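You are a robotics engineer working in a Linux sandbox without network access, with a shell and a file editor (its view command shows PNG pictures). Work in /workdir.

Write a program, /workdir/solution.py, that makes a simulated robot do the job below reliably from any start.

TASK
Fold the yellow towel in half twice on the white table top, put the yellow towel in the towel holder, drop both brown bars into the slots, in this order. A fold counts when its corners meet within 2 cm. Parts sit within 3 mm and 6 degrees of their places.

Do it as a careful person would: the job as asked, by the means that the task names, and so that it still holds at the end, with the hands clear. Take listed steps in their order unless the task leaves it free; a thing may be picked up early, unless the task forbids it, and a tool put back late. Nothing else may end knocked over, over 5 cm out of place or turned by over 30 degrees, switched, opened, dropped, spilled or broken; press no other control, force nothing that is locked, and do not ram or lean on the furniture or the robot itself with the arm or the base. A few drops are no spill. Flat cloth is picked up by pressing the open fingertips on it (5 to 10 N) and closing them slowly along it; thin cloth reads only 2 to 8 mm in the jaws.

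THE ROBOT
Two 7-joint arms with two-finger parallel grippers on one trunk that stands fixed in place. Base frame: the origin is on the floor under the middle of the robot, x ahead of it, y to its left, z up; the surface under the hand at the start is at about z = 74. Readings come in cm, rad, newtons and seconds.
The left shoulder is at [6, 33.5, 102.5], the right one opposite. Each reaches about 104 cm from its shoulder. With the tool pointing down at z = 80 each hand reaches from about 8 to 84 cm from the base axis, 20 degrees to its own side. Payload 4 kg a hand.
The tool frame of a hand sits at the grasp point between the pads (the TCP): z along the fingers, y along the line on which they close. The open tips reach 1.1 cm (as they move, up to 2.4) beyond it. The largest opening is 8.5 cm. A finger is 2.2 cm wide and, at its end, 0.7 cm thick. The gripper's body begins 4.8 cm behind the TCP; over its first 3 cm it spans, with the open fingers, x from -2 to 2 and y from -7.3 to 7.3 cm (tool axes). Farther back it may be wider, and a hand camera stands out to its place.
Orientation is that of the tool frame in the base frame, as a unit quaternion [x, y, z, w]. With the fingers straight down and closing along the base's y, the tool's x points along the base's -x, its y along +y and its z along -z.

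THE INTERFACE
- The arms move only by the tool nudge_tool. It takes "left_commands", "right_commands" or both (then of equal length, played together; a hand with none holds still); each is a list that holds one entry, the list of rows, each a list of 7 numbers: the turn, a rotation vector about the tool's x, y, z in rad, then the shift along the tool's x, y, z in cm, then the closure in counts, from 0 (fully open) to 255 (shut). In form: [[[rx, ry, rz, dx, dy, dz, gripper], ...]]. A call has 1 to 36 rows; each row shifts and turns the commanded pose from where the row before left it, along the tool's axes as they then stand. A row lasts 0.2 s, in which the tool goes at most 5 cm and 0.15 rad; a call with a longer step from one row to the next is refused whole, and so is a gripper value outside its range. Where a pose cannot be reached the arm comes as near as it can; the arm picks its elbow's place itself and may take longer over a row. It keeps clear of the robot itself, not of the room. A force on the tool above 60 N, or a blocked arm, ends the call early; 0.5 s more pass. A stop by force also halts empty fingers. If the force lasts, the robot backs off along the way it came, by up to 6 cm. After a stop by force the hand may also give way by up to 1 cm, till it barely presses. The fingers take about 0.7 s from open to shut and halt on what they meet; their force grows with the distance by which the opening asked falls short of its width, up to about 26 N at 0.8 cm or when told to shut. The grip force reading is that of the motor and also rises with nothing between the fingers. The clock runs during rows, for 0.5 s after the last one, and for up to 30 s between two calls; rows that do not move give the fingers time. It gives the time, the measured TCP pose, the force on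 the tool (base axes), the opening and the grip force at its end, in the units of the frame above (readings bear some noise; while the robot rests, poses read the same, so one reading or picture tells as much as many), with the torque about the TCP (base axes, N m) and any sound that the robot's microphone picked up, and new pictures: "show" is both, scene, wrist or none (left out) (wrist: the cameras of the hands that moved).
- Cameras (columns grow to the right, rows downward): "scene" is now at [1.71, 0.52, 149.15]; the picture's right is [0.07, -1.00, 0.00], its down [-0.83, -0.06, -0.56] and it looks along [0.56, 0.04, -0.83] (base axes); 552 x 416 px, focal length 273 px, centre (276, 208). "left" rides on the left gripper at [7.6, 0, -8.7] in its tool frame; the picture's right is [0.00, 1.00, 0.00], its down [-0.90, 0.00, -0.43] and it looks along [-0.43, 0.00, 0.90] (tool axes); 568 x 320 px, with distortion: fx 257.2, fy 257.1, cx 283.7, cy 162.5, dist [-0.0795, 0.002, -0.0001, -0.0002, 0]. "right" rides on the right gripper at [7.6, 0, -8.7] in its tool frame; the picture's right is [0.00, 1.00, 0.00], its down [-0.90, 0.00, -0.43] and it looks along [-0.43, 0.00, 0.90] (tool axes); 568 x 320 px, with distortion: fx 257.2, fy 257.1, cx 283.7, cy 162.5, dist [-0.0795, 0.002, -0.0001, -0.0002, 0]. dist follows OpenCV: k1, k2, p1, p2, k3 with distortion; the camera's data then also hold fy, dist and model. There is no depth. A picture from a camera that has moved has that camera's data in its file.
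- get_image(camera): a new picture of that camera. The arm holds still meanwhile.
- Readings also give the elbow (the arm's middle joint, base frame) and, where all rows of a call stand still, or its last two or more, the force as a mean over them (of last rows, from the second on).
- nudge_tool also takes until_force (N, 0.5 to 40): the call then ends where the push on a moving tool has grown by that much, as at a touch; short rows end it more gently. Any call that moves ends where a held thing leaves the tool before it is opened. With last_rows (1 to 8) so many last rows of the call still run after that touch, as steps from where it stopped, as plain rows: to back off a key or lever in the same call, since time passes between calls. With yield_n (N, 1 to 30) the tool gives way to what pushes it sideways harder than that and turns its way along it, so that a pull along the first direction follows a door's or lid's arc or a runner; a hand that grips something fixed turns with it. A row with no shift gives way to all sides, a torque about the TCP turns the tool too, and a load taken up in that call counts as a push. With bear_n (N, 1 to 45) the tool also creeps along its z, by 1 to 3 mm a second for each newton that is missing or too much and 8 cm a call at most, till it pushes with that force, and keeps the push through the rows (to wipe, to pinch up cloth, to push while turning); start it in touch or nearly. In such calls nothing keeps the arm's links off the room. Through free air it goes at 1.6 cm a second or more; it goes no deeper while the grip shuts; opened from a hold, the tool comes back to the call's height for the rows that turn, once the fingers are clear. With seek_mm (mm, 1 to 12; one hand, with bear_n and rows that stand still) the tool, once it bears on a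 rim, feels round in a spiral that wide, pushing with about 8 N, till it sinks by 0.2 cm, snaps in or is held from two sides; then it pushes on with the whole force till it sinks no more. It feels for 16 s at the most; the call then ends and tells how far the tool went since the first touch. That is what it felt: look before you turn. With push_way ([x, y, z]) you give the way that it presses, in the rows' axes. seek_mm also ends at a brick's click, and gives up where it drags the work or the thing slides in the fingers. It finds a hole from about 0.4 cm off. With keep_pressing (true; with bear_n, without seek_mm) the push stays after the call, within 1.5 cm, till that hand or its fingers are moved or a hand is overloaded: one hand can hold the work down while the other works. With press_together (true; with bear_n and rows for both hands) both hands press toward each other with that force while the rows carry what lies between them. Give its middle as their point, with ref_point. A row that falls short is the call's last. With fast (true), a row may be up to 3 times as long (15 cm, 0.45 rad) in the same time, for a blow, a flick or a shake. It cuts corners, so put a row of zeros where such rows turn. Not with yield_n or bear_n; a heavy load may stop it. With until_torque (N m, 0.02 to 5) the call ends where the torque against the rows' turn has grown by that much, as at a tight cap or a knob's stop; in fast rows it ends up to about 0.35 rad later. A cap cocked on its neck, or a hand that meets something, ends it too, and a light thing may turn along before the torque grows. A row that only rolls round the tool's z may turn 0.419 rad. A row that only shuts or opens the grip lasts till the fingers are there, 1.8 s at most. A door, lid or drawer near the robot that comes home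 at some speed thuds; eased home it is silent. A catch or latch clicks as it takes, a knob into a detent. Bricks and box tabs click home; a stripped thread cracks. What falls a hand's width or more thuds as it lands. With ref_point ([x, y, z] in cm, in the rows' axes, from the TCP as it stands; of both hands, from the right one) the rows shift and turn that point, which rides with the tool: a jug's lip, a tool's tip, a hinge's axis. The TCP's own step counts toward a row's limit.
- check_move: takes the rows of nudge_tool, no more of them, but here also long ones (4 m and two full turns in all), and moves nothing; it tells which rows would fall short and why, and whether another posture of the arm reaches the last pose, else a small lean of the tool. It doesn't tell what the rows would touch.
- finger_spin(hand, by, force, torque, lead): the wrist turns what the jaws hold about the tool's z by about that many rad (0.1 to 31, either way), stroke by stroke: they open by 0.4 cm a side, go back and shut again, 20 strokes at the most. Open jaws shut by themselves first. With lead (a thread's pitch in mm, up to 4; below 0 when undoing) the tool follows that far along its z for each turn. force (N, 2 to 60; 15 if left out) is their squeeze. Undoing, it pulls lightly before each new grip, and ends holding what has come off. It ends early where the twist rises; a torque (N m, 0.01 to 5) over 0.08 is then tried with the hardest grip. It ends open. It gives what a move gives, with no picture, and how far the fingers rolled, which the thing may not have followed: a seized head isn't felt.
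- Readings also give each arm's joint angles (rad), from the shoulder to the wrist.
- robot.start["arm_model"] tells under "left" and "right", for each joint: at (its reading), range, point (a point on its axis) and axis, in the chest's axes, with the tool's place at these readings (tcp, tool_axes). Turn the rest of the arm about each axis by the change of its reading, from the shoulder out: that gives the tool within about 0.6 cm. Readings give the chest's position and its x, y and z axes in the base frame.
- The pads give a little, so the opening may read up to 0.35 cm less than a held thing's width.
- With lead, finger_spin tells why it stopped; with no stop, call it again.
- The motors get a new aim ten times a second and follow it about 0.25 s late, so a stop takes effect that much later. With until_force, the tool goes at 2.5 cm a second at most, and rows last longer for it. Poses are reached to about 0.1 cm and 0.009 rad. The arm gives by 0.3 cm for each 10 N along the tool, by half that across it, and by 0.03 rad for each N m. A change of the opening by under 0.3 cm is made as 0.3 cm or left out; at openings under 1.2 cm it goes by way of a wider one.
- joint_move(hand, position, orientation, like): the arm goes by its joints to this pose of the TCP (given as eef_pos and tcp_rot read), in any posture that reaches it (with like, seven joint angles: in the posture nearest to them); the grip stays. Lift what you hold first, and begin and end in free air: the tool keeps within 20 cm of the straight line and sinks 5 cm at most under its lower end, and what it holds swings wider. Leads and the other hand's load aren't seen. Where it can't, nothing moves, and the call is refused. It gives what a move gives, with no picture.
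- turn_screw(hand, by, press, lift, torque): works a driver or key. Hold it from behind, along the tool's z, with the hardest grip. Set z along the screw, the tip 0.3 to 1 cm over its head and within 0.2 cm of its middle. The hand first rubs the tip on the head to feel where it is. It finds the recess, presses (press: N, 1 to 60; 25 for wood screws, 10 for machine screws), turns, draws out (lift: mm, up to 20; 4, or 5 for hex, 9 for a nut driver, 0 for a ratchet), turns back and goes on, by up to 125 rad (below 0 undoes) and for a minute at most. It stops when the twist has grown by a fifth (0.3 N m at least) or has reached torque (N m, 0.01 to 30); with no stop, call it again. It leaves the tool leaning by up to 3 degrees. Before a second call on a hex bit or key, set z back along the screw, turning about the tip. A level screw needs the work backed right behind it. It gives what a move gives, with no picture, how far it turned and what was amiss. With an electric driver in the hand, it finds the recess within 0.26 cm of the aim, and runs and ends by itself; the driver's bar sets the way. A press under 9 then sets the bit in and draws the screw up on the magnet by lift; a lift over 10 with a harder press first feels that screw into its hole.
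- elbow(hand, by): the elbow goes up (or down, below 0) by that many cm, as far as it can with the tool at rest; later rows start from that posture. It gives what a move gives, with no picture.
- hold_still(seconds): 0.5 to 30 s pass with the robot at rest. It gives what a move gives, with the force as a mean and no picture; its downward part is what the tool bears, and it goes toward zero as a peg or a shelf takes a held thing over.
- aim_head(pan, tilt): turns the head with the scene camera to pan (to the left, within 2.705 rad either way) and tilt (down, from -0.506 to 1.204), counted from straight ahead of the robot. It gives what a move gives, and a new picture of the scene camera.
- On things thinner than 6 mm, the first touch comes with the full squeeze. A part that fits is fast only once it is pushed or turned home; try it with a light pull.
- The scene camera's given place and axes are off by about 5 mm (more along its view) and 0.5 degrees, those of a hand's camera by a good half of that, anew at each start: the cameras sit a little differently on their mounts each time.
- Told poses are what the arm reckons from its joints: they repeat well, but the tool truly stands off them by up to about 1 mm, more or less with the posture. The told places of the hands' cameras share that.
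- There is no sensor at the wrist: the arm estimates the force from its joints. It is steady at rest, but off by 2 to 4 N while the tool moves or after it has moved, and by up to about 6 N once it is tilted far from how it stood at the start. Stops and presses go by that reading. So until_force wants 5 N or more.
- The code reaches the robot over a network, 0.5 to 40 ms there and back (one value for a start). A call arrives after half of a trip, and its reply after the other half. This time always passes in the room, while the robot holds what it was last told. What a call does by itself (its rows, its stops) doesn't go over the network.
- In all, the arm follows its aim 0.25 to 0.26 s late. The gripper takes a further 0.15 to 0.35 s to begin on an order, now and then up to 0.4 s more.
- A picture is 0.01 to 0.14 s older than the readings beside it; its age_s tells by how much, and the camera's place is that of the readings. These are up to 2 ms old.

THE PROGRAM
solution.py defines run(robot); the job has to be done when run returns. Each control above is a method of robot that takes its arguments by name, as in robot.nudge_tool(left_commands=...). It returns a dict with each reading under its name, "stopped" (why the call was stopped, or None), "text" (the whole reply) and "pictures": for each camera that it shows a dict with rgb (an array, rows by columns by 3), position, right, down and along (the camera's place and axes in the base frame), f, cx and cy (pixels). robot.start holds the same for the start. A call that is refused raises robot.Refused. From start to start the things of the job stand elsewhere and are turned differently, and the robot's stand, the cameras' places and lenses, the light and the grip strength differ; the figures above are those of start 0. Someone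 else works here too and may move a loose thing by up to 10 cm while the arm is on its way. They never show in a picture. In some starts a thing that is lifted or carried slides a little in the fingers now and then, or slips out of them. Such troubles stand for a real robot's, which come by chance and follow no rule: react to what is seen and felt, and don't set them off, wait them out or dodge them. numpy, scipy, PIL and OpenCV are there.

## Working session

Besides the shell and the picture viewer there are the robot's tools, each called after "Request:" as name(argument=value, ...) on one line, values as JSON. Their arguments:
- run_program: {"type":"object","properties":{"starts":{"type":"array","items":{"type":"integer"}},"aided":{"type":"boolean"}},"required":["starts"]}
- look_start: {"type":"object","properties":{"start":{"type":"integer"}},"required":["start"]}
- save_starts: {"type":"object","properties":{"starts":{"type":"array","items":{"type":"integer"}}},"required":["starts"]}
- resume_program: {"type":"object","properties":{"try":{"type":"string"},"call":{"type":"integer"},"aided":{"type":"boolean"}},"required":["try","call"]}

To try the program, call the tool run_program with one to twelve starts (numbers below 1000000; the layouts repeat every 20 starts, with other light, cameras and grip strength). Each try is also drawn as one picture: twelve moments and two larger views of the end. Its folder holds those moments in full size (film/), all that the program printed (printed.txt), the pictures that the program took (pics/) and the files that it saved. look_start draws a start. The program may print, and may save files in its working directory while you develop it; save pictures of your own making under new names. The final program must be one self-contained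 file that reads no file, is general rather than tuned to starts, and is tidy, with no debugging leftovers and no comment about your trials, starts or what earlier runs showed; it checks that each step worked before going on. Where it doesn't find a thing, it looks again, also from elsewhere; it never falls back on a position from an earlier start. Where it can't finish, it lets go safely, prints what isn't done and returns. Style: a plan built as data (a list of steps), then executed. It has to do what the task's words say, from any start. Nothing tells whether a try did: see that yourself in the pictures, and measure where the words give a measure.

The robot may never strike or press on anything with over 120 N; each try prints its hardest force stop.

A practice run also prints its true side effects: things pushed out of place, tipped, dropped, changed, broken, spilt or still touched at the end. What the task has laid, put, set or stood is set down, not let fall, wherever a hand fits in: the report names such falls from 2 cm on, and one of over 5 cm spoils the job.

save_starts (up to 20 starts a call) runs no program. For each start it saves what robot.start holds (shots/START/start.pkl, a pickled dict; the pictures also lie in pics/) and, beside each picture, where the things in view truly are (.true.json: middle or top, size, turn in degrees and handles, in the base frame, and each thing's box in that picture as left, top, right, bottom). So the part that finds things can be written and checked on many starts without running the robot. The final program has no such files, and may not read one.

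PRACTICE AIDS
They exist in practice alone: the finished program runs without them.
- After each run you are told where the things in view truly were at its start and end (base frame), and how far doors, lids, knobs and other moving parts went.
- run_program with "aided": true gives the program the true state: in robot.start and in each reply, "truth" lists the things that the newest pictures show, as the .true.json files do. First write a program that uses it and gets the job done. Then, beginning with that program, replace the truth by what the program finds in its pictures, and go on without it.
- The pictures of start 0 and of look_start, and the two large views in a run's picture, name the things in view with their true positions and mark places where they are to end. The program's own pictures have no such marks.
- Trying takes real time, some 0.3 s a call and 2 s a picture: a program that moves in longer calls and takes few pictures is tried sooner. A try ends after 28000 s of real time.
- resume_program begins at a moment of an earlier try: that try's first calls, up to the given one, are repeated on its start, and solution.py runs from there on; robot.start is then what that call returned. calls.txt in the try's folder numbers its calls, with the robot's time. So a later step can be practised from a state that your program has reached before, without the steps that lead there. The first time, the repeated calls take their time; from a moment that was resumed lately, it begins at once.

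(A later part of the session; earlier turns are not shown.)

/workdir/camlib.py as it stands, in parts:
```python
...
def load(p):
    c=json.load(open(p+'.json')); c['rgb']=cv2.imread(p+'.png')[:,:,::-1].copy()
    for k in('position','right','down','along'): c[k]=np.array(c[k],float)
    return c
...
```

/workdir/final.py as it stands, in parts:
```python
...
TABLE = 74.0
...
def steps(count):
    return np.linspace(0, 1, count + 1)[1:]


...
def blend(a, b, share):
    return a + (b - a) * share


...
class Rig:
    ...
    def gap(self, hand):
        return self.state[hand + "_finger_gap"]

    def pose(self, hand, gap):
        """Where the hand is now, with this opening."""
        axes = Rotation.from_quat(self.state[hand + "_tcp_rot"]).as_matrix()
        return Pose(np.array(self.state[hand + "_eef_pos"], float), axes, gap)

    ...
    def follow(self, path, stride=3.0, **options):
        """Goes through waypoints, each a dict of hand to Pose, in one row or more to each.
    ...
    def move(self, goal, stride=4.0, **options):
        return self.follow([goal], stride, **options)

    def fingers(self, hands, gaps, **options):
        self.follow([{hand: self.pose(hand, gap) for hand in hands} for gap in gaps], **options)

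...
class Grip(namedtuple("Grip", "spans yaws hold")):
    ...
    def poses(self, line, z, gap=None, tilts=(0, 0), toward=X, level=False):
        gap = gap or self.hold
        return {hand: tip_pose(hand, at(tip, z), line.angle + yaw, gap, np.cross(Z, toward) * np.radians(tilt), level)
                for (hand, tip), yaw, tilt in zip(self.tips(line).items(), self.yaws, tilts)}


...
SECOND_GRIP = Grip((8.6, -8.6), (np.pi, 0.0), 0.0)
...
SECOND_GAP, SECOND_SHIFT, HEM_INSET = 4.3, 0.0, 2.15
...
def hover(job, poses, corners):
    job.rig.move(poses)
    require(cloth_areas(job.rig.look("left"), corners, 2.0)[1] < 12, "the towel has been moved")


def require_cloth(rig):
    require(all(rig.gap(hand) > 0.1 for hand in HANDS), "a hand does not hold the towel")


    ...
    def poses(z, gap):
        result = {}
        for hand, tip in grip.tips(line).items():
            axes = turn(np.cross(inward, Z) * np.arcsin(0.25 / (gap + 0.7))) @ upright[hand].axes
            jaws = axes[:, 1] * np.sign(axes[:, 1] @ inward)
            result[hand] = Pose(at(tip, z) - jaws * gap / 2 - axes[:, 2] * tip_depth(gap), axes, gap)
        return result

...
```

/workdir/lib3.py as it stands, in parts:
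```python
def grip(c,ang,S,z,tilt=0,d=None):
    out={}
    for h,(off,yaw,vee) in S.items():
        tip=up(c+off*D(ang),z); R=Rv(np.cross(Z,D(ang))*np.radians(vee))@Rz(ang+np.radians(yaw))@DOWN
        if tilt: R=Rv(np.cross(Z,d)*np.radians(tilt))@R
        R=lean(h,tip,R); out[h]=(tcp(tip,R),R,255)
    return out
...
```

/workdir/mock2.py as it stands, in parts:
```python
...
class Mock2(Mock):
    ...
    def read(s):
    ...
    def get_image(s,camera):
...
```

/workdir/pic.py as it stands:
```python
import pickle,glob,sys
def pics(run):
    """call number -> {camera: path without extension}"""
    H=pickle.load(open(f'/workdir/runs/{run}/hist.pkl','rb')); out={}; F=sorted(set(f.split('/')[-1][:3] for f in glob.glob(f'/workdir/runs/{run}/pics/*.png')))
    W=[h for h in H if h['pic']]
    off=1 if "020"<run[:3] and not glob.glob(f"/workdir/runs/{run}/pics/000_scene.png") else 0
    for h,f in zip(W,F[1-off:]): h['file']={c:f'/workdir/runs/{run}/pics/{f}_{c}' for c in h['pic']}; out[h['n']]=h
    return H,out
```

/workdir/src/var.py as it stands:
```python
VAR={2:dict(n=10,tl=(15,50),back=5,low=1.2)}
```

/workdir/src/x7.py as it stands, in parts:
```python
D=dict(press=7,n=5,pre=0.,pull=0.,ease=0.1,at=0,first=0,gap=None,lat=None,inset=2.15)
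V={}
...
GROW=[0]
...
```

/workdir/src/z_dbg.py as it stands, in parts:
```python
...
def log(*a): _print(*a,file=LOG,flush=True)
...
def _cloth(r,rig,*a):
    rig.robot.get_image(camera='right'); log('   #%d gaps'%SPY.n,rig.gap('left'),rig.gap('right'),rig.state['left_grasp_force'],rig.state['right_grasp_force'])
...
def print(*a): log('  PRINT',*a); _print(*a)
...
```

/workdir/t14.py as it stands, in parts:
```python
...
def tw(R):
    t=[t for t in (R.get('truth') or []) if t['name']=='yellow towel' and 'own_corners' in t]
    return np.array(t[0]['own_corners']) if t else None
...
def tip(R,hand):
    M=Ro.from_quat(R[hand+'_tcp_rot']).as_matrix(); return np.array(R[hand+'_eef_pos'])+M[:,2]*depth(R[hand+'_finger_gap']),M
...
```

```bash
cd /workdir && cat src/x7.py src/x8.py src/z_dbg.py src/x5.py src/r1.py | cut -c1-400; cat var.sh res.sh build.sh last.sh mkres2.py
```

```text
D=dict(press=7,n=5,pre=0.,pull=0.,ease=0.1,at=0,first=0,gap=None,lat=None,inset=2.15)
V={}
def pinch(job, grip, line, corners, gap):
    rig=job.rig; W=dict(D,**V.get(1 if grip.yaws[1] else 2,{})); gap=W['gap'] or gap
    hover(job, grip.poses(line, TABLE + 10, gap, level=True), corners)
    rig.move(grip.poses(line, TABLE + 1, gap, level=True), 2.0)
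    rig.fingers(HANDS, [gap] * 8, bear_n=W['press'])
    u=way(line.angle); sg=dict(left=1,right=-1); P={h:rig.pose(h,gap) for h in HANDS}
    def row(out,g,dz=0): return {h:Pose(p.point+u*sg[h]*out/2+Z*dz,p.axes,max(g,W['hold'])) for h,p in P.items()}
    rows=[row(W['pre']*s,gap) for s in steps(4)] if W['pre'] else []
    end=W['at'] or 1.2
    rows+=[row(W['pre']+W['pull']*s,blend(gap,end,s)) for s in steps(W['n'])]+[row(W['pre']+W['pull'],end if W['at'] else 0)]
    rig.follow(rows,bear_n=W['press'])
    P={h:rig.pose(h,gap) for h in HANDS}
    rig.follow([row(0,g,W['ease']) for g in ([end,end,1.2,1.2] if W['at'] else [])+[0]*6])
    require_cloth(rig); _cloth(0,rig); GROW[0]=(W['pre']+W['pull'])/2
GROW=[0]
_fold=fold
def fold(job, grip, line, lay, goal, toward):
    _fold(job,grip._replace(hold=dict(D,**V.get(1 if grip.yaws[1] else 2,{}))['hold'],spans=(grip.spans[0]+GROW[0],grip.spans[1]-GROW[0])),line,lay,goal,toward)
def run(robot):
    global SECOND_SHIFT,HEM_INSET,SPINE_INSET,SPINE_REACH,HOLDER_LAY,FIRST_GRIP
    job,name=resumed(robot); V.update(VAR); log('VAR',VAR)
    SPINE_INSET,SPINE_REACH=7.6,8.5; HOLDER_LAY=HOLDER_LAY._replace(hang=7.5,release=7.6,drag=2.6)
    W=V.get(2,{}); SECOND_SHIFT=W.get('lat') or 0; HEM_INSET=W.get('inset',2.15)
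    try:
        if 1 in V: TAG[0]='fold'; fold_once(job)
        if 2 in V: TAG[0]='fold again'; fold_twice(job)
        if 3 in V: TAG[0]='put'; stow_towel(job); stowed(job)
        else: measure_towel(job,max(V))
    except (Trouble,robot.Refused) as e: log('trouble',e)
    pickle.dump(HIST,open('hist.pkl','wb')); away(robot)
D.update(sweep=0,sz=1.2,rel=3.8,low=0.9,tl=None,rise=0.,back=0,hold=0.)
def lay_path(lay, goal, toward):
    high, low = 3.2, CUR['low']
    runs = np.cumsum([0, lay.lead, 1.05 * (lay.hang - 0.8 - high), lay.drag, high - low])
    heights = [lay.hang + 2.2, lay.hang - 0.8, high, high, low]
    start = goal + toward * (lay.hang - lay.length / 2 - runs[-1])
    return [(start + toward * run + Z * np.interp(run, runs, heights), run / runs[-1])
            for run in np.unique(np.r_[np.linspace(0, runs[-1], int(runs[-1] / 0.9)), runs].round(2))]
CUR={}
def lay_down(rig, grip, line, lay, goal, toward):
    k=1 if grip.yaws[1] else 2 if lay.hang>12 else 3; W=dict(D,**V.get(k,{})); CUR.update(W); rel=lay.release if k==3 else W['rel']
    path = lay_path(lay, goal, toward)
    line = swing(rig, grip, line, Place(path[0][0], heading(toward) + QUARTER), lay.tilts_first, lay.tilts_first, toward)
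    first, last = np.array(lay.tilts_first), np.array(W['tl'] or lay.tilts_last)
    lead_in = [(blend(line.middle, path[0][0], share), 0) for share in steps(4)]
    rig.follow([grip.poses(Place(point, line.angle), point[2], tilts=blend(first, last, share ** 2), toward=toward)
                for point, share in lead_in + path])
    def peek(w):
        rig.robot.get_image(camera='right'); c,d=spread(); log('   #%d'%SPY.n,w,f2(c[[3,2,1]]-c[0],1),'top',TR['yellow towel'][0]['top_z'])
    peek('end')
    if W['back']:
        P={h:rig.pose(h,0) for h in HANDS}
        def row(g,b): return {h:Pose(p.point+Z*abs(p.axes[2,1])*max(g-0.4,0)/2-p.axes[:,2]*b,p.axes,g) for h,p in P.items()}
        rig.follow([row(1.4,0),row(2.0,0),row(2.4,0),row(2.4,0)]+[row(2.4,b) for b in np.arange(1,W['back']+.1)]); peek('open'); rig.shift(HANDS,Z*5,2.4); return
    rig.fingers(HANDS, [1.9, rel]); peek('open')
    if W['sweep']:
        end=path[-1][0]
        rig.follow([grip.poses(Place(end+toward*W['sweep']*s,line.angle),goal[2]+W['sz']+W['rise']*s,rel,tilts=last*(1-s),toward=toward) for s in steps(int(W['sweep']/0.5))]); peek('swept')
    rig.shift(HANDS, Z * 10, rel)
D.update(ein=3.95,out=1.1,b=9.0,tilt=20,endz=1.0,over=0.,erel=5.0,hin=2.15,rows=26,hold=0.,stroke=0,span=8.6,s0=-1.5,s1=3.5,sz=1.0,dx=0.)
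def peek(rig,w):
    rig.robot.get_image(camera='right'); c,d=spread(); log('   #%d'%SPY.n,w,f2(c[[3,2,1]]-c[0],1),'c0',f2(c[0],1),'top',TR['yellow towel'][0]['top_z'],'g',rig.gap('left'),rig.gap('right'))
def fold_twice(job):
    rig=job.rig; W=dict(D,**V.get(2,{})); grip=SECOND_GRIP._replace(hold=W['hold'],spans=(W['span'],-W['span']))
    far_left, near_left, near_right, far_right = corners = measure_towel(job, 1)
    angle = heading(far_right - near_right); u,n=way(angle),way(angle+QUARTER)
    start=near_right+u*(W['hin']-grip.spans[1])+n*W['ein']
    pinch_spine(job,grip,Place(start,angle),corners,W['ein']+W['out']); peek(rig,'shut')
    angle2=heading(far_left-near_left)
    end=near_left+way(angle2)*(W['hin']+W['dx']-grip.spans[1])-way(angle2+QUARTER)*(3.75-W['over'])
    start=start-n*0.3
    def pose(s):
        k=(1-np.cos(np.pi*s))/2; t=W['tilt']*np.interp(s,[0,0.2,0.8,1],[0,-1,1,1])
        return grip.poses(Place(blend(start,end,k),blend(angle,angle2,k)),TABLE+blend(0.3,W['endz'],s)+W['b']*np.sin(np.pi*s),tilts=(t,t),toward=n)
    S=steps(W['rows']); 
    rig.follow([pose(s) for s in S[:5]]); peek(rig,'low')
    rig.follow([pose(s) for s in S[5:]]); peek(rig,'end')
    rig.fingers(HANDS,[1.9,W['erel']]); peek(rig,'open')
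    def at_(d,z,g,t=0): return grip.poses(Place(end+way(angle2+QUARTER)*d,angle2),TABLE+z,g,tilts=(t,t),toward=n)
    if not W['stroke']: rig.shift(HANDS,Z*10,W['erel']); job.towel=job.towel+n*7.5; return
    rig.follow([at_(0,4.5,W['erel']),at_(W['s0'],4.5,0.01),at_(W['s0'],4.5,0.01),at_(W['s0'],4.5,0.01),at_(W['s0'],4.5,0.01)],1.5); peek(rig,'open')
    rig.follow([at_(W['s0'],W['sz'],0.01),at_(W['s1'],W['sz'],0.01)],0.5); peek(rig,'swept')
    rig.shift(HANDS,Z*10,0); job.towel=job.towel+n*7.5
def hover(job, poses, corners):
    job.rig.move(poses); log('   hover',cloth_areas(job.rig.look("left"), corners, 2.0))

# ---- debug wrapper
import pickle, sys, traceback
LOG=open('log.txt','w'); HIST=[]; TR={}; NP=[0]; TAG=['']
def log(*a): _print(*a,file=LOG,flush=True)
def f2(v,n=2): return str(np.round(np.array(v,float),n).tolist()).replace(' ','')
class Spy:
    def __init__(s,r): s.r=r; s.start=r.start; s.Refused=r.Refused; s.n=0; s.note(r.start)
    def note(s,r):
        if r.get('pictures') and r.get('truth'):
            seen={}
            for t in r['truth']:
                if 'centre' in t: seen.setdefault(t['name'],{})[tuple(t['centre'])]=t
            TR.update({k:list(v.values()) for k,v in seen.items()})
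    def __getattr__(s,name):
        def call(**k):
            r=getattr(s.r,name)(**k); s.n+=1; s.note(r)
            HIST.append(dict(n=s.n,tag=TAG[0],name=name,kw={a:b for a,b in k.items()},r={a:b for a,b in r.items() if a!='pictures'},pic={c:{a:b for a,b in p.items() if a!='rgb'} for c,p in (r.get('pictures') or {}).items()}))
            if r.get('stopped'): log('   #%d STOP'%s.n,r['stopped'][:110])
            for l in r.get('text','').split('\n'):
                if 'out of reach' in l: log('   #%d'%s.n,l[:150])
            return r
        return call
def wrap(name,after):
    f=globals()[name]
    def g(*a,**k):
        r=f(*a,**k)
        try: after(r,*a,**k)
        except Exception as e: log('   dbg error',name,repr(e))
        return r
    globals()[name]=g
def spread():
    c=np.array(TR['yellow towel'][0]['own_corners']); return c,np.linalg.norm(c[:,None]-c[None],axis=2)
def _towel(r,job,*a):
    c,d=spread(); o=np.array(TR['yellow towel'][0]['corners'])
    log(' #%d towel'%SPY.n,'sides',f2(side_lengths(r),1),'mid-err',f2((r.mean(0)-o.mean(0))[:2],1),'own',f2(c[[3,2,1]]-c[0],1),'F1 %.1f %.1f M %.1f'%(d[0,3],d[1,2],d.max()),'top',TR['yellow towel'][0]['top_z'])
def _holder(r,job,*a):
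    t=TR['towel holder'][0]; r=job.holder
    log(' #%d holder'%SPY.n,f2((r.middle-t['centre'])[:2]),'%.2f'%np.degrees(r.angle),t['yaw'],f2(t['centre'][:2],1))
def _bar(r,job,hand,g):
    b,rolled=r; t=min(TR['holder bar'],key=lambda t:apart(t['centre'],b.middle))
    log(' #%d bar'%SPY.n,hand,f2(np.array(t['centre'])-at(job.holder.middle,0),1),'err',f2(b.middle+Z-t['centre']),'%.1f'%((np.degrees(b.angle)-t['yaw']+90)%180-90),'slope %.0f'%np.degrees(b.slope),'tilt',t['tilt'],'ROLLED'*int(rolled))
def _cloth(r,rig,*a):
    rig.robot.get_image(camera='right'); log('   #%d gaps'%SPY.n,rig.gap('left'),rig.gap('right'),rig.state['left_grasp_force'],rig.state['right_grasp_force'])
def _stowed(r,job):
    c,d=spread(); log(' #%d stowed'%SPY.n,r,'M %.1f'%d.max(),'mid',f2((np.array(TR['yellow towel'][0]['centre'])-TR['towel holder'][0]['centre'])[:2],1),'top',TR['yellow towel'][0]['top_z'])
def _hang(r,rig,*a):
    rig.robot.get_image(camera='right'); c,d=spread(); log('   #%d hang'%SPY.n,f2(c[[3,2,1]]-c[0],1),'gaps',rig.gap('left'),rig.gap('right'),rig.state['left_grasp_force'],rig.state['right_grasp_force'])
wrap('lift',_hang)
wrap('measure_towel',_towel); wrap('look_at_holder',_holder); wrap('line_up',_holder); wrap('locate_bar',_bar); wrap('finish_pinch',_cloth); wrap('stowed',_stowed)
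PLAN=[s._replace(check=stowed) if s.name.startswith('put') else s for s in PLAN]
_run=run; _attempt=attempt
def attempt(job,step):
    TAG[0]=step.name; log('#%d t=%.0f'%(SPY.n,job.rig.state['t']),step.name); ok=_attempt(job,step)
    if step.action is survey and ok: m=job.rig.mounts['left']; log('  mount',f2(np.degrees(m[:3])),f2(m[3:])); _holder(0,job)
    pickle.dump(HIST,open('hist.pkl','wb')); return ok
_print=print
def print(*a): log('  PRINT',*a); _print(*a)
def run(robot):
    global SPY
    SPY=Spy(robot)
    try: _run(SPY)
    except Exception: log(traceback.format_exc()); raise
    finally:
        pickle.dump(HIST,open('hist.pkl','wb'))
        away(robot)
def away(robot):
    try:
        r=Rig(robot); r.state=robot.hold_still(seconds=0.5); r.seat('right',np.array([30,-65.,100]),-QUARTER); r.seat('right',np.array([3,-78.,92]),-QUARTER)
        robot.get_image(camera='right'); robot.aim_head(pan=2.0,tilt=-0.4)
    except Exception as e: log('end',e)
_run2=run
def run(robot):
    global SPINE_INSET,SPINE_REACH,HOLDER_LAY
    k=layout(robot); SPINE_INSET,cells=[(3.9,2),(5.8,3),(7.6,4)][k%3]; SPINE_REACH=min(8.5,SPINE_INSET+1.0)
    HOLDER_LAY=HOLDER_LAY._replace(hang=15-1.875*cells,release=max(3.8,SPINE_INSET),drag=1.0+0.8*(cells-2)); log('VAR',k,SPINE_INSET)
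    _run2(robot)
ARM={'left': {'at': [-0.06318, 0.40527, -0.49951, 1.37776, 0.19164, 1.40639, 2.70735], 'range': [[-3.05433, 3.05433], [-2.19911, 2.19911], [-3.05433, 3.05433], [0.03491, 2.53073], [-3.05433, 3.05433], [-2.04204, 2.04204], [-3.05433, 3.05433]], 'point': [[6.0, 33.0, -12.84], [5.97, 33.54, 0.0], [14.2, 34.7, 19.33], [22.24, 34.64, 38.79], [40.65, 25.43, 35.5], [50.13, 21.03, 33.77], [50.12, 20.99, 1
CHEST=[-0.02, -0.01, 102.49]
STATES={'029_24:23': ([54.72, -5.53, 96.03, 38.2], [-0.00262, -0.00332, 0.00628, -0.07, 0.22, -0.31], [44.0, 30.5], -0.11, [45.0, -6.5, 74.1]), '029_25:23': ([59.41, 7.42, 96.1, 42.5], [0.00314, -0.00593, 0.00227, 0.16, 0.23, 0.14], [49.2, 40.4], 0.07, [50.0, 3.5, 74.1]), '029_29:23': ([52.06, -1.96, 96.08, 41.1], [-0.00541, -0.00681, 0.00105, 0.18, 0.07, 0.07], [44.1, 30.5], -0.02, [43.0, -4.9, 7
def resumed(robot):
    global SPY
    robot.start.setdefault('arm_model',ARM); robot.start.setdefault('chest position',CHEST)
    SPY=Spy(robot); job=Job(SPY)
    name=min(STATES,key=lambda k:np.linalg.norm(np.array(STATES[k][0][:3])-robot.start['left_eef_pos'])); _,m,h,a,t=STATES[name]
    job.rig.mounts['left']=np.array(m); job.holder=Place(at(h,TABLE),np.radians(a)); job.towel=at(t,TABLE)
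    job.bench=at(job.holder.middle+[np.clip(50-h[0],-1.5,7),-30.5,0],TABLE); log(name); return job,name

#!/bin/bash
cd /workdir; echo "VAR={$1}" > src/var.py; ./build.sh "src/r1.py src/var.py src/x7.py"; python3 -c "import ast;ast.parse(open('solution.py').read())"; date +%T
#!/bin/bash
cd /workdir; for d in $(ls -d runs/* | tail -$1); do r=${d##*/}; echo "$r $(sed -n 2p $d/log.txt) $(grep -h 'trouble\|STOP' $d/log.txt | cut -c1-80) top $(grep -o 'top 7[0-9.]*' $d/log.txt | cut -c5- | tr '\n' ' ')"; grep -h " end \| open \| swept \| shut \| low " $d/log.txt | cut -c1-150; python3 t17.py ${r%%_*} | tail -n +2; done; date +%T
#!/bin/bash
cd /workdir; cat src/a_base.py src/b_view.py src/c_find.py src/d_rig.py src/e_job.py src/f_plan.py > final.py
if [ "$1" = final ]; then cp final.py solution.py; else cat final.py src/z_dbg.py $1 > solution.py; fi
#!/bin/bash
# last.sh N : logs of the last N run folders
for d in $(ls -d /workdir/runs/* | tail -$1); do echo == ${d##*/}; grep -v "holder \[" $d/log.txt | cut -c1-${2:-150}; done
# mkres2.py run_start:call ... -> header with resumed(robot) that restores the job's knowledge
import sys,pickle,re,numpy as np
S=pickle.load(open('shots/0/start.pkl','rb')); T={}
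for a in sys.argv[1:]:
    name,n=a.split(':'); r,s=name.split('_'); d=f'runs/{r}_start{s}'; H=pickle.load(open(d+'/hist.pkl','rb')); h=H[int(n)-1]; L=open(d+'/log.txt').read()
    mt=re.search(r'mount (\[.*?\]) (\[.*?\])',L); ho=re.findall(r'holder \[.*?\] (\S+) \S+ (\[.*?\])',L)[-1]
    tw=[t for x in H[:int(n)] for t in x['r'].get('truth',[]) if t['name']=='yellow towel' and 'centre' in t][-1]
    T[a]=(list(h['r']['left_eef_pos'])+[h['r']['t']],np.r_[np.radians(eval(mt[1])),eval(mt[2])].round(5).tolist(),eval(ho[1]),float(ho[0]),tw['centre'])
print('ARM=%r\nCHEST=%r\nSTATES=%r'%(S['arm_model'],S['chest position'],T))
print('''def resumed(robot):
    global SPY
    robot.start.setdefault('arm_model',ARM); robot.start.setdefault('chest position',CHEST)
    SPY=Spy(robot); job=Job(SPY)
    name=min(STATES,key=lambda k:np.linalg.norm(np.array(STATES[k][0][:3])-robot.start['left_eef_pos'])); _,m,h,a,t=STATES[name]
    job.rig.mounts['left']=np.array(m); job.holder=Place(at(h,TABLE),np.radians(a)); job.towel=at(t,TABLE)
    job.bench=at(job.holder.middle+[np.clip(50-h[0],-1.5,7),-30.5,0],TABLE); log(name); return job,name
''')
```

```bash
cd /workdir && cp src/x7.py src/x7_old.py && python3 - <<'E'
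s=open('src/x7.py').read()
i=s.index("D.update(sweep=0")
s=s+'''
_pinch=pinch
D.update(rgap=None,rin=2.15,pics=1)
def pinch(job, grip, line, corners, gap):
    rig=job.rig; W=dict(D,**V.get(1 if grip.yaws[1] else 2,{})); gap=W['gap'] or gap
    if not W['first']: return _pinch(job, grip, line, corners, gap)
    hover(job, grip.poses(line, TABLE + 10, gap, level=True), corners)
    rig.move(grip.poses(line, TABLE + 3, gap, level=True), 2.0)
    for h,g,up in (('left',gap,W['first']),('right',W['rgap'] or gap,0.1)):
        rig.move({h:grip.poses(line, TABLE + 1, g, level=True)[h]}, 1.0)
        rig.fingers([h], [g] * 8, bear_n=W['press'])
        rig.fingers([h], [*blend(g,1.2,steps(W['n'])),0], bear_n=W['press'])
        p=rig.pose(h,0); rig.follow([{h:p._replace(point=p.point+Z*0.1)}]*5+[{h:p._replace(point=p.point+Z*up)}])
        if h=='left': rig.robot.get_image(camera='right'); log('   #%d left shut'%SPY.n,rig.gap('left'))
    require_cloth(rig); _cloth(0,rig); GROW[0]=0
_run3=run
def run(robot):
    global SECOND_GRIP,HEM_INSET
    rin=VAR.get(2,{}).get('rin',2.15); SECOND_GRIP=SECOND_GRIP._replace(spans=(8.6,rin-10.75)); VAR.get(2,{})['inset']=rin
    _run3(robot)
'''
open('src/x7.py','w').write(s)
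E
./var.sh "2:dict(first=0.1,rin=4.0,n=10,tl=(15,50),back=5,low=1.2)"; cat t17.py; ls runs | tail -3
```

```text
21:17:52
import sys,pickle,glob,numpy as np
from t14 import tw,tip
def M(e): return np.linalg.norm(e[:,None]-e[None],axis=2).max()
def f(v): return '['+' '.join('%.1f'%x for x in v)+']'
for run in sys.argv[1:]:
  for d in sorted(glob.glob(f'runs/{run}_start*'),key=lambda d:int(d.split('start')[1])):
    H=pickle.load(open(d+'/hist.pkl','rb')); print(d[5:],open(d+'/log.txt').readline().strip())
    for i,h in enumerate(H):
        k=h['kw']
        if not(k.get('bear_n') and 'left_commands' in k and 'right_commands' in k): continue
        g=[r[6] for r in k['left_commands'][0]]
        if not(g[-1]>250 and g[0]<250): continue
        c=[tw(x['r']) for x in H[:i] if x['pic'] and tw(x['r']) is not None][-1]
        E=[tw(x['r']) for x in H[i:] if x['pic'] and tw(x['r']) is not None]
        R0,R=H[i-1]['r'],H[i+1]['r']; p,_=tip(R0,'right'); q,_=tip(R0,'left'); u=(q-p)*[1,1,0]; u/=np.linalg.norm(u); n=np.cross([0,0,1],u)
        laid=([e for e in E[1:] if e[:,2].max()<76.5]+[E[0]])[0]; gg='g%.2f/%.2f'%(R['left_finger_gap'],R['right_finger_gap'])
        take=abs((c-p)@n)-abs((E[0]-p)@n)
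        if 'again' in h['tag']:
            s='F2 lat R %5.2f/%5.2f L %5.2f in %.1f/%.1f'%((p-(c[0]+c[1])/2)@n,(p-(c[2]+c[3])/2)@n,(q-(c[0]+c[1])/2)@n,(p-(c[0]+c[1])/2)@u,(p-(c[2]+c[3])/2)@u)
            out='y '+f((laid[[3,2,1]]-laid[0])[:,1])+' x '+f((laid[[3,2,1]]-laid[0])[:,0])+' M %.1f'%M(laid)
        elif 'fold' in h['tag']:
            s='F1 lat R %5.2f L %5.2f in %.1f %.1f'%((p-(c[1]+c[2])/2)@n,(q-(c[0]+c[3])/2)@n,(p-(c[1]+c[2])/2)@u,-(q-(c[0]+c[3])/2)@u)
            out='far '+f((laid[3]-laid[0])[:2])+' near '+f((laid[2]-laid[1])[:2])+' skew %.1f'%(laid[1,0]-laid[0,0])
        else:
            s='T  in %s len %s'%(f((p-c)@u),f(abs((c-p)@n)-R0['right_finger_gap']/2)); out='y '+f((laid[[3,2,1]]-laid[0])[:,1])+' x '+f((laid[[3,2,1]]-laid[0])[:,0])+' M %.1f'%M(laid)
        print('   ',s,gg,'take',f(take),out)
040_start24
041_start29
042_start25
```

Request:
resume_program(try="029_start24", call=47, aided=true)

```text
start 24: the program ran to its end; ended at 156 s after 37 calls; force stops 0; side effects: none; picture: runs/043_start24/film.png
truly, at the start (base frame, cm): yellow towel middle [45.0, -6.5, 74.1], its own corners [[59.6, 14.3, 74.1], [30.4, 14.3, 74.1], [30.4, -27.1, 74.1], [59.7, -27.4, 74.1]], 99% lying open; white table top top [58.5, -26.5, 74.0], turned 90.0 degrees; towel holder top [44.0, 30.5, 74.8], turned 90.0 degrees; holder bar middle [41.3, -28.9, 75.0], turned 180.0 degrees; holder bar middle [40.6, -39.2, 75.0], turned 151.0 degrees; towel holder middle [44.0, 30.5, 77.0], turned -90.0 degrees; teal mailer left inner wall middle [38.5, -48.8, 74.1], turned to 0.0 degrees (shut 90.0, open 0.0); teal mailer left wall top middle [38.5, -51.7, 74.1], turned to 0.0 degrees (shut 90.0, open 0.0); teal mailer left back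 ear middle [46.4, -55.4, 74.1], turned to 0.0 degrees (shut 90.0, open 0.0); teal mailer left outer wall middle [38.5, -54.7, 74.1], turned to -0.0 degrees (shut 90.0, open 0.0)
truly, at the end (base frame, cm): yellow towel middle [53.6, 4.7, 74.7], its own corners [[39.2, 9.5, 74.2], [39.7, 9.2, 74.1], [57.3, 4.8, 74.1], [56.9, 14.6, 74.1]], 34% lying open; white table top top [58.5, -26.5, 74.0], turned 90.0 degrees; towel holder top [44.0, 30.5, 74.8], turned 90.0 degrees; holder bar middle [41.3, -28.9, 75.0], turned 180.0 degrees; holder bar middle [40.6, -39.2, 75.0], turned 151.0 degrees; teal mailer right front ear middle [30.6, -76.6, 74.1], turned to -0.0 degrees (shut 90.0, open 0.0); towel holder middle [44.0, 30.5, 77.0], turned -90.0 degrees; teal mailer front wall middle [30.5, -66.0, 74.1], turned to 0.0 degrees (shut 90.0, open 0.0); teal mailer right outer wall middle [38.5, -77.2, 74.1], turned to -0.0 degrees (shut 90.0, open 0.0); teal mailer right wall top middle [38.5, -80.2, 74.1], turned to 0.0 degrees (shut 90.0, open 0.0); teal mailer right inner wall middle [38.5, -83.2, 74.1], turned to 0.0 degrees (shut 90.0, open 0.0); teal mailer middle [38.5, -66.0, 74.1], turned -90.0 degrees
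truly, parts that move: teal mailer left inner wall turns from 90 (shut) to 0 (open) degrees: 0 at the start, 0 to 0 on the way, 0 at the end; teal mailer left wall top turns from 90 (shut) to 0 (open) degrees: 0 at the start, 0 to 0 on the way, 0 at the end; teal mailer left back ear turns from 90 (shut) to 0 (open) degrees: 0 at the start, 0 to 0 on the way, 0 at the end; teal mailer left outer wall turns from 90 (shut) to 0 (open) degrees: -0 at the start, -0 to -0 on the way, -0 at the end; teal mailer left front ear turns from 90 (shut) to 0 (open) degrees: -0 at the start, -0 to -0 on the way, -0 at the end; teal mailer left lid wing turns from 90 (shut) to 0 (open) degrees: 0 at the start, 0 to 0 on the way, 0 at the end; teal mailer back wall turns from 90 (shut) to 0 (open) degrees: -0 at the start, -0 to -0 on the way, -0 at the end; teal mailer front wall turns from 90 (shut) to 0 (open) degrees: 0 at the start, 0 to 0 on the way, 0 at the end
```

Request:
resume_program(try="029_start25", call=47, aided=true)

```text
start 25: the program ran to its end; ended at 166 s after 37 calls; force stops 0; side effects: none; picture: runs/044_start25/film.png
truly, at the start (base frame, cm): yellow towel middle [50.0, 3.5, 74.1], its own corners [[64.6, 24.3, 74.1], [35.4, 24.3, 74.1], [35.4, -17.1, 74.1], [64.7, -17.4, 74.1]], 99% lying open; white table top top [63.5, -16.5, 74.0], turned 90.0 degrees; towel holder top [49.0, 40.5, 74.8], turned 90.0 degrees; holder bar middle [42.3, -20.3, 75.0], turned -175.0 degrees; holder bar middle [54.1, -27.3, 75.0], turned -167.0 degrees; towel holder middle [49.0, 40.5, 77.0], turned -90.0 degrees; teal mailer left inner wall middle [43.5, -38.8, 74.1], turned to 0.0 degrees (shut 90.0, open 0.0); teal mailer left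 wall top middle [43.5, -41.7, 74.1], turned to 0.0 degrees (shut 90.0, open 0.0); teal mailer left back ear middle [51.4, -45.4, 74.1], turned to 0.0 degrees (shut 90.0, open 0.0); teal mailer left outer wall middle [43.5, -44.7, 74.1], turned to -0.0 degrees (shut 90.0, open 0.0); teal mailer left lid wing middle [59.6, -46.6, 74.1], turned to 0.0 degrees (shut 90.0, open 0.0); teal mailer left front ear middle [35.6, -45.4, 74.1], turned to -0.0 degrees (shut 90.0, open 0.0)
truly, at the end (base frame, cm): yellow towel middle [48.9, 12.2, 74.4], its own corners [[37.9, 18.1, 74.6], [39.2, 19.0, 74.1], [39.3, 19.6, 74.2], [39.0, 19.9, 74.5]], 28% lying open; white table top top [63.5, -16.5, 74.0], turned 90.0 degrees; towel holder top [49.0, 40.5, 74.8], turned 90.0 degrees; holder bar middle [42.3, -20.3, 75.0], turned -175.0 degrees; holder bar middle [54.1, -27.3, 75.0], turned -167.0 degrees; towel holder middle [49.0, 40.5, 77.0], turned -90.0 degrees; teal mailer right front ear middle [35.6, -66.6, 74.1], turned to -0.0 degrees (shut 90.0, open 0.0); teal mailer right inner wall middle [43.5, -73.1, 74.1], turned to 0.0 degrees (shut 90.0, open 0.0)
truly, parts that move: teal mailer left inner wall turns from 90 (shut) to 0 (open) degrees: 0 at the start, 0 to 0 on the way, 0 at the end; teal mailer left wall top turns from 90 (shut) to 0 (open) degrees: 0 at the start, 0 to 0 on the way, 0 at the end; teal mailer left back ear turns from 90 (shut) to 0 (open) degrees: 0 at the start, 0 to 0 on the way, 0 at the end; teal mailer left outer wall turns from 90 (shut) to 0 (open) degrees: -0 at the start, -0 to -0 on the way, -0 at the end; teal mailer left lid wing turns from 90 (shut) to 0 (open) degrees: 0 at the start, 0 to 0 on the way, 0 at the end; teal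 mailer left front ear turns from 90 (shut) to 0 (open) degrees: -0 at the start, -0 to -0 on the way, -0 at the end; teal mailer front wall turns from 90 (shut) to 0 (open) degrees: 0 at the start, 0 to 0 on the way, 0 at the end; teal mailer right front ear turns from 90 (shut) to 0 (open) degrees: -0 at the start, -0 to -0 on the way, -0 at the end
```

```bash
cd /workdir && ./last.sh 2 170
```

```text
== 043_start24
029_24:47
VAR {2: {'first': 0.1, 'rin': 4.0, 'n': 10, 'tl': (15, 50), 'back': 5, 'low': 1.2, 'inset': 4.0}}
 #4 towel sides [20.4,29.7,20.7,29.4] mid-err [0.0,-0.2] own [[0.4,-0.6,-0.2],[1.1,-30.2,-0.2],[0.0,-30.0,-0.2]] F1 0.7 1.1 M 30.2 top 75.5
   #13 left shut 0.27
   #18 gaps 0.27 0.19 7.0 39.2
   #20 hang [[14.9,8.6,-4.4],[14.8,-6.3,-4.4],[0.2,-0.8,-0.1]] gaps 0.27 0.19 7.3 38.6
   #23 end [[17.7,5.0,-0.2],[18.1,-4.9,-0.2],[0.5,-0.4,-0.2]] top 78.0
   #25 open [[17.7,5.1,-0.1],[18.1,-4.7,-0.1],[0.5,-0.3,-0.1]] top 77.7
 #32 towel sides [30.4,14.4,20.0,23.5] mid-err [1.4,0.9] own [[17.7,5.1,-0.1],[18.1,-4.7,-0.1],[0.5,-0.3,-0.1]] F1 18.4 18.1 M 18.7 top 77.7
== 044_start25
029_25:47
VAR {2: {'first': 0.1, 'rin': 4.0, 'n': 10, 'tl': (15, 50), 'back': 5, 'low': 1.2, 'inset': 4.0}}
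 #4 towel sides [20.6,30.6,19.7,29.5] mid-err [-0.2,0.1] own [[0.4,0.8,-0.2],[0.9,-28.9,-0.2],[1.2,-30.0,-0.1]] F1 0.9 1.1 M 30.8 top 75.3
   #13 left shut 0.39
   #18 gaps 0.39 0.45 20.5 3.6
   #20 hang [[0.7,-0.7,-1.8],[0.8,-1.4,-1.6],[0.6,-1.6,-1.4]] gaps 0.39 0.39 21.1 3.1
   #23 end [[1.2,1.9,-0.1],[1.5,1.6,-0.4],[1.4,1.0,-0.5]] top 76.9
   #25 open [[1.1,1.8,-0.1],[1.4,1.5,-0.4],[1.3,0.9,-0.5]] top 75.8
 #32 towel sides [21.9,15.6,20.3,15.2] mid-err [-0.4,0.3] own [[1.1,1.8,-0.1],[1.4,1.5,-0.4],[1.3,0.9,-0.5]] F1 2.1 0.6 M 2.1 top 75.8
```

```bash
cd /workdir && cat show.py | head -20; python3 show.py 3 0.9 043_24:4 043_24:13 043_24:18 044_25:4 044_25:13 044_25:18
```

```text
# show.py cols scale run:call ...   (picture at or just before that call)
import sys,cv2,numpy as np
from pic import pics
cols=int(sys.argv[1]); sc=float(sys.argv[2]); ims=[]
for a in sys.argv[3:]:
    run,n,*crop=a.split(':'); r,s=run.split('_'); H,P=pics(f'{r}_start{s}'); k=max(x for x in P if x<=int(n)); f=list(P[k]['file'].values())[0]
    im=cv2.imread(f+'.png')
    if crop: x0,y0,x1,y1=map(int,crop[0].split(',')); im=im[y0:y1,x0:x1]
    im=cv2.resize(im,None,fx=sc,fy=sc,interpolation=cv2.INTER_CUBIC if sc>1 else cv2.INTER_AREA); cv2.putText(im,f'{run}:{k}',(3,14),0,0.5,(0,0,255),1); ims.append(im)
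h=max(i.shape[0] for i in ims); w=max(i.shape[1] for i in ims); M=np.zeros((-(-len(ims)//cols)*h,cols*w,3),np.uint8)
for k,i in enumerate(ims): M[k//cols*h:k//cols*h+i.shape[0],k%cols*w:k%cols*w+i.shape[1]]=i
cv2.imwrite('/workdir/v/a.png',M)
```

View /workdir/v/a.png

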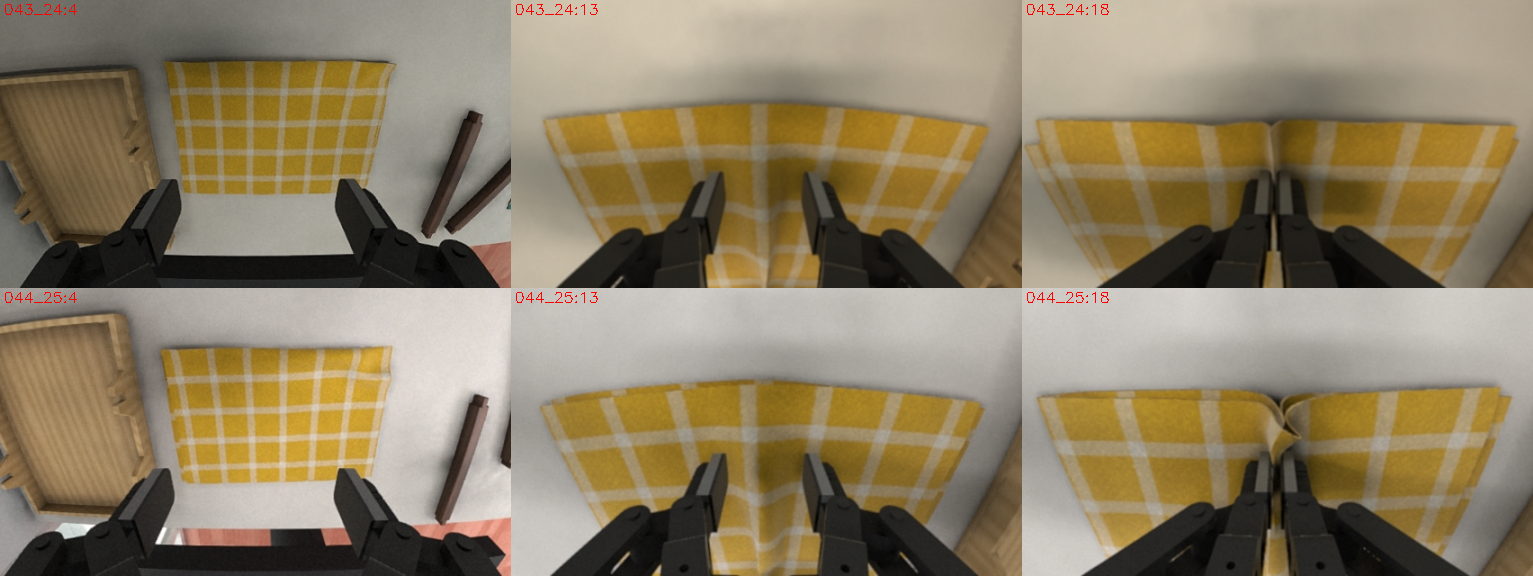

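```bash
cd /workdir && cat > t21.py <<'E'
import sys,pickle,glob,numpy as np
from t14 import tw,tip
for a in sys.argv[1:]:
    r,s=a.split('_'); H=pickle.load(open(f'runs/{r}_start{s}/hist.pkl','rb')); print(a)
    for h in H:
        if h['pic'] and tw(h['r']) is not None: print(' ',h['n'],list(h['pic']),np.round(tw(h['r']),1).tolist(),[t['top_z'] for t in h['r']['truth'] if t['name']=='yellow towel' and 'top_z' in t][:1])
        elif h['kw'].get('bear_n'): print(' ',h['n'],'bear',[ (k[0],np.round(tip(h['r'],k)[0],2).tolist(),h['r'][k+'_finger_gap'],h['r'][k+'_force']) for k in ('left','right') if k+'_commands' in h['kw']])
E
python3 t21.py 043_24 044_25 | cut -c1-170
```

```text
043_24
  4 ['left'] [[39.3, 15.3, 74.3], [39.3, -14.7, 74.1], [40.4, -14.9, 74.1], [39.7, 14.7, 74.1]] [75.5]
  7 ['left'] [[39.3, 15.3, 74.3], [39.3, -14.7, 74.1], [40.4, -14.9, 74.1], [39.7, 14.7, 74.1]] [75.5]
  10 bear [('l', [58.72, -0.22, 74.14], 4.32, [-3.1, 2.1, 5.9])]
  11 bear [('l', [58.82, -0.22, 74.13], 0.27, [-0.6, 0.6, 6.8])]
  13 ['right'] [[40.8, 15.2, 74.3], [40.3, -14.7, 74.2], [41.2, -15.0, 74.1], [41.0, 14.7, 74.1]] [75.8]
  15 bear [('r', [43.35, 0.15, 74.2], 4.32, [-0.6, -0.6, 7.1])]
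  16 bear [('r', [43.39, 0.21, 74.2], 0.19, [1.2, 1.2, 6.2])]
  18 ['right'] [[39.9, 13.6, 74.2], [39.4, -12.8, 74.1], [41.0, -14.5, 74.1], [40.8, 14.4, 74.1]] [75.9]
  20 ['right'] [[39.6, -0.8, 78.5], [39.8, -1.6, 78.4], [54.4, -7.1, 74.1], [54.5, 7.8, 74.1]] [93.3]
  23 ['right'] [[39.2, 9.6, 74.3], [39.7, 9.2, 74.1], [57.3, 4.7, 74.1], [56.9, 14.6, 74.1]] [78.0]
  25 ['right'] [[39.2, 9.5, 74.2], [39.7, 9.2, 74.1], [57.3, 4.8, 74.1], [56.9, 14.6, 74.1]] [77.7]
  32 ['left'] [[39.2, 9.5, 74.2], [39.7, 9.2, 74.1], [57.3, 4.8, 74.1], [56.9, 14.6, 74.1]] [77.7]
044_25
  4 ['left'] [[39.2, 24.2, 74.3], [40.4, -5.8, 74.2], [40.1, -4.7, 74.1], [39.6, 25.0, 74.1]] [75.3]
  7 ['left'] [[39.2, 24.2, 74.3], [40.4, -5.8, 74.2], [40.1, -4.7, 74.1], [39.6, 25.0, 74.1]] [75.3]
  10 bear [('l', [59.17, 10.26, 74.21], 4.32, [-0.6, 1.1, 7.2])]
  11 bear [('l', [59.25, 10.16, 74.19], 0.39, [-1.3, -0.6, 7.0])]
  13 ['right'] [[40.2, 24.1, 74.3], [41.4, -5.7, 74.2], [40.9, -4.6, 74.1], [40.6, 24.9, 74.1]] [76.0]
  15 bear [('r', [43.79, 9.82, 74.23], 4.35, [-1.7, -0.7, 6.9])]
  16 bear [('r', [43.88, 9.93, 74.25], 0.45, [1.9, 2.4, 6.7])]
  18 ['right'] [[38.7, 21.7, 74.2], [40.1, -3.4, 74.2], [40.0, -3.1, 74.1], [39.2, 22.8, 74.1]] [76.1]
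  20 ['right'] [[38.9, 11.7, 79.9], [39.5, 10.1, 78.5], [39.7, 10.3, 78.3], [39.6, 11.0, 78.1]] [93.3]
  23 ['right'] [[37.8, 18.0, 74.6], [39.2, 19.0, 74.1], [39.3, 19.6, 74.2], [39.0, 19.9, 74.5]] [76.9]
  25 ['right'] [[37.9, 18.1, 74.6], [39.2, 19.0, 74.1], [39.3, 19.6, 74.2], [39.0, 19.9, 74.5]] [75.8]
  32 ['left'] [[37.9, 18.1, 74.6], [39.2, 19.0, 74.1], [39.3, 19.6, 74.2], [39.0, 19.9, 74.5]] [75.8]
```

```bash
cd /workdir && ./var.sh "2:dict(first=2.0,rin=7.6,n=8,tl=(15,50),back=5,low=1.2)"
```

```text
21:24:14
```

Request:
resume_program(try="029_start24", call=47, aided=true)

```text
start 24: the program ran to its end; ended at 155 s after 37 calls; force stops 0; side effects: none; picture: runs/045_start24/film.png
truly, at the start (base frame, cm): yellow towel middle [45.0, -6.5, 74.1], its own corners [[59.6, 14.3, 74.1], [30.4, 14.3, 74.1], [30.4, -27.1, 74.1], [59.7, -27.4, 74.1]], 99% lying open; white table top top [58.5, -26.5, 74.0], turned 90.0 degrees; towel holder top [44.0, 30.5, 74.8], turned 90.0 degrees; holder bar middle [41.3, -28.9, 75.0], turned 180.0 degrees; holder bar middle [40.6, -39.2, 75.0], turned 151.0 degrees; towel holder middle [44.0, 30.5, 77.0], turned -90.0 degrees; teal mailer left inner wall middle [38.5, -48.8, 74.1], turned to 0.0 degrees (shut 90.0, open 0.0); teal mailer left wall top middle [38.5, -51.7, 74.1], turned to 0.0 degrees (shut 90.0, open 0.0); teal mailer left back ear middle [46.4, -55.4, 74.1], turned to 0.0 degrees (shut 90.0, open 0.0); teal mailer left outer wall middle [38.5, -54.7, 74.1], turned to -0.0 degrees (shut 90.0, open 0.0)
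truly, at the end (base frame, cm): yellow towel middle [49.8, 2.0, 74.7], its own corners [[39.3, 8.9, 74.2], [39.8, 6.7, 74.1], [40.6, 9.7, 74.1], [40.7, 9.9, 74.3]], 27% lying open; white table top top [58.5, -26.5, 74.0], turned 90.0 degrees; towel holder top [44.0, 30.5, 74.8], turned 90.0 degrees; holder bar middle [41.3, -28.9, 75.0], turned 180.0 degrees; holder bar middle [40.6, -39.2, 75.0], turned 151.0 degrees; teal mailer right front ear middle [30.6, -76.6, 74.1], turned to -0.0 degrees (shut 90.0, open 0.0); towel holder middle [44.0, 30.5, 77.0], turned -90.0 degrees; teal mailer front wall middle [30.5, -66.0, 74.1], turned to 0.0 degrees (shut 90.0, open 0.0); teal mailer right outer wall middle [38.5, -77.2, 74.1], turned to -0.0 degrees (shut 90.0, open 0.0); teal mailer right wall top middle [38.5, -80.2, 74.1], turned to 0.0 degrees (shut 90.0, open 0.0); teal mailer right inner wall middle [38.5, -83.2, 74.1], turned to 0.0 degrees (shut 90.0, open 0.0); teal mailer middle [38.5, -66.0, 74.1], turned -90.0 degrees
truly, parts that move: teal mailer left inner wall turns from 90 (shut) to 0 (open) degrees: 0 at the start, 0 to 0 on the way, 0 at the end; teal mailer left wall top turns from 90 (shut) to 0 (open) degrees: 0 at the start, 0 to 0 on the way, 0 at the end; teal mailer left back ear turns from 90 (shut) to 0 (open) degrees: 0 at the start, 0 to 0 on the way, 0 at the end; teal mailer left outer wall turns from 90 (shut) to 0 (open) degrees: -0 at the start, -0 to -0 on the way, -0 at the end; teal mailer left front ear turns from 90 (shut) to 0 (open) degrees: -0 at the start, -0 to -0 on the way, -0 at the end; teal mailer left lid wing turns from 90 (shut) to 0 (open) degrees: 0 at the start, 0 to 0 on the way, 0 at the end; teal mailer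 back wall turns from 90 (shut) to 0 (open) degrees: -0 at the start, -0 to -0 on the way, -0 at the end; teal mailer front wall turns from 90 (shut) to 0 (open) degrees: 0 at the start, 0 to 0 on the way, 0 at the end
```

```bash
cd /workdir && ./last.sh 1 170; python3 t21.py 045_24 | cut -c1-170 | sed -n 3,11p; python3 show.py 3 0.9 045_24:13 045_24:18 045_24:20
```

```text
== 045_start24
029_24:47
VAR {2: {'first': 2.0, 'rin': 7.6, 'n': 8, 'tl': (15, 50), 'back': 5, 'low': 1.2, 'inset': 7.6}}
 #4 towel sides [20.4,29.7,20.7,29.4] mid-err [0.0,-0.2] own [[0.4,-0.6,-0.2],[1.1,-30.2,-0.2],[0.0,-30.0,-0.2]] F1 0.7 1.1 M 30.2 top 75.5
   #13 left shut 0.24
   #18 gaps 0.24 0.32 38.2 16.4
   #20 hang [[0.6,-0.7,-0.6],[1.1,-1.8,-0.6],[0.4,-1.8,0.7]] gaps 0.24 0.32 39.0 16.6
   #23 end [[1.4,0.8,0.0],[1.3,0.6,-0.2],[0.5,-2.4,-0.2]] top 76.8
   #25 open [[1.4,1.0,0.1],[1.3,0.8,-0.1],[0.5,-2.2,-0.1]] top 76.6
 #32 towel sides [20.6,15.5,20.0,14.7] mid-err [-0.0,0.2] own [[1.4,1.0,0.1],[1.3,0.8,-0.1],[0.5,-2.2,-0.1]] F1 1.7 3.1 M 3.3 top 76.6
  7 ['left'] [[39.3, 15.3, 74.3], [39.3, -14.7, 74.1], [40.4, -14.9, 74.1], [39.7, 14.7, 74.1]] [75.5]
  10 bear [('l', [58.7, -0.13, 74.11], 4.32, [-2.2, 1.2, 6.0])]
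  11 bear [('l', [58.76, -0.14, 74.12], 0.24, [-1.2, 0.7, 7.6])]
  13 ['right'] [[40.7, 15.2, 74.3], [40.3, -14.7, 74.2], [41.2, -15.0, 74.1], [40.9, 14.7, 74.1]] [76.8]
  15 bear [('r', [46.95, -0.03, 74.19], 4.32, [0.5, 2.0, 6.7])]
  16 bear [('r', [47.06, 0.03, 74.19], 0.32, [0.7, 0.9, 7.0])]
  18 ['right'] [[39.9, 13.5, 74.3], [39.5, -11.9, 74.2], [40.4, -12.8, 74.1], [40.2, 13.0, 74.1]] [77.7]
  20 ['right'] [[39.5, 1.0, 78.8], [39.9, -0.8, 79.5], [40.6, -0.8, 78.2], [40.1, 0.3, 78.2]] [93.6]
  23 ['right'] [[39.3, 9.1, 74.3], [39.8, 6.7, 74.1], [40.6, 9.7, 74.1], [40.7, 9.9, 74.3]] [76.8]
```

View /workdir/v/a.png

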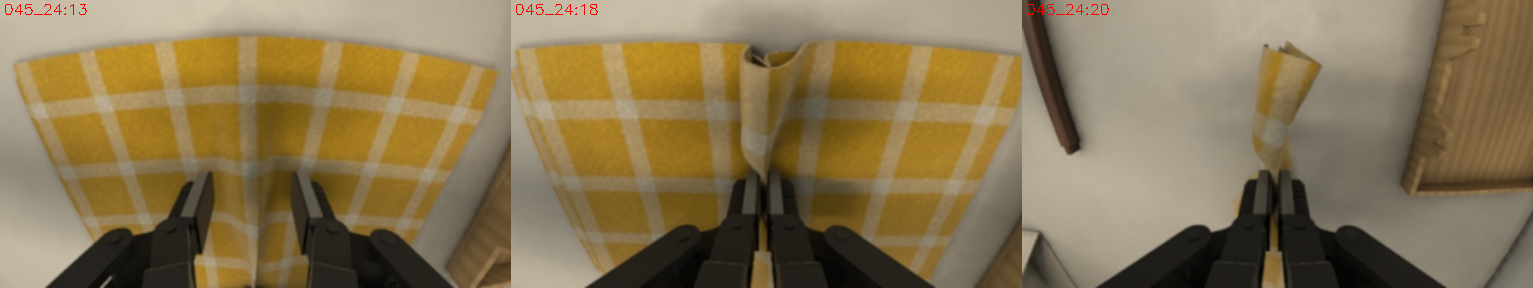

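```bash
cd /workdir && ./var.sh "2:dict(first=0.1,rin=7.6,rgap=3.2,n=6,tl=(15,50),back=5,low=1.2)"; cat > res2.sh <<'E'
#!/bin/bash
cd /workdir; for d in $(ls -d runs/* | tail -$1); do r=${d##*/}; echo "== $r"; tail -n +3 $d/log.txt | grep -v " end \| open " | sed 's/sides.*own//' | cut -c1-130; done; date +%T
E
chmod +x res2.sh
```

```text
21:29:19
```

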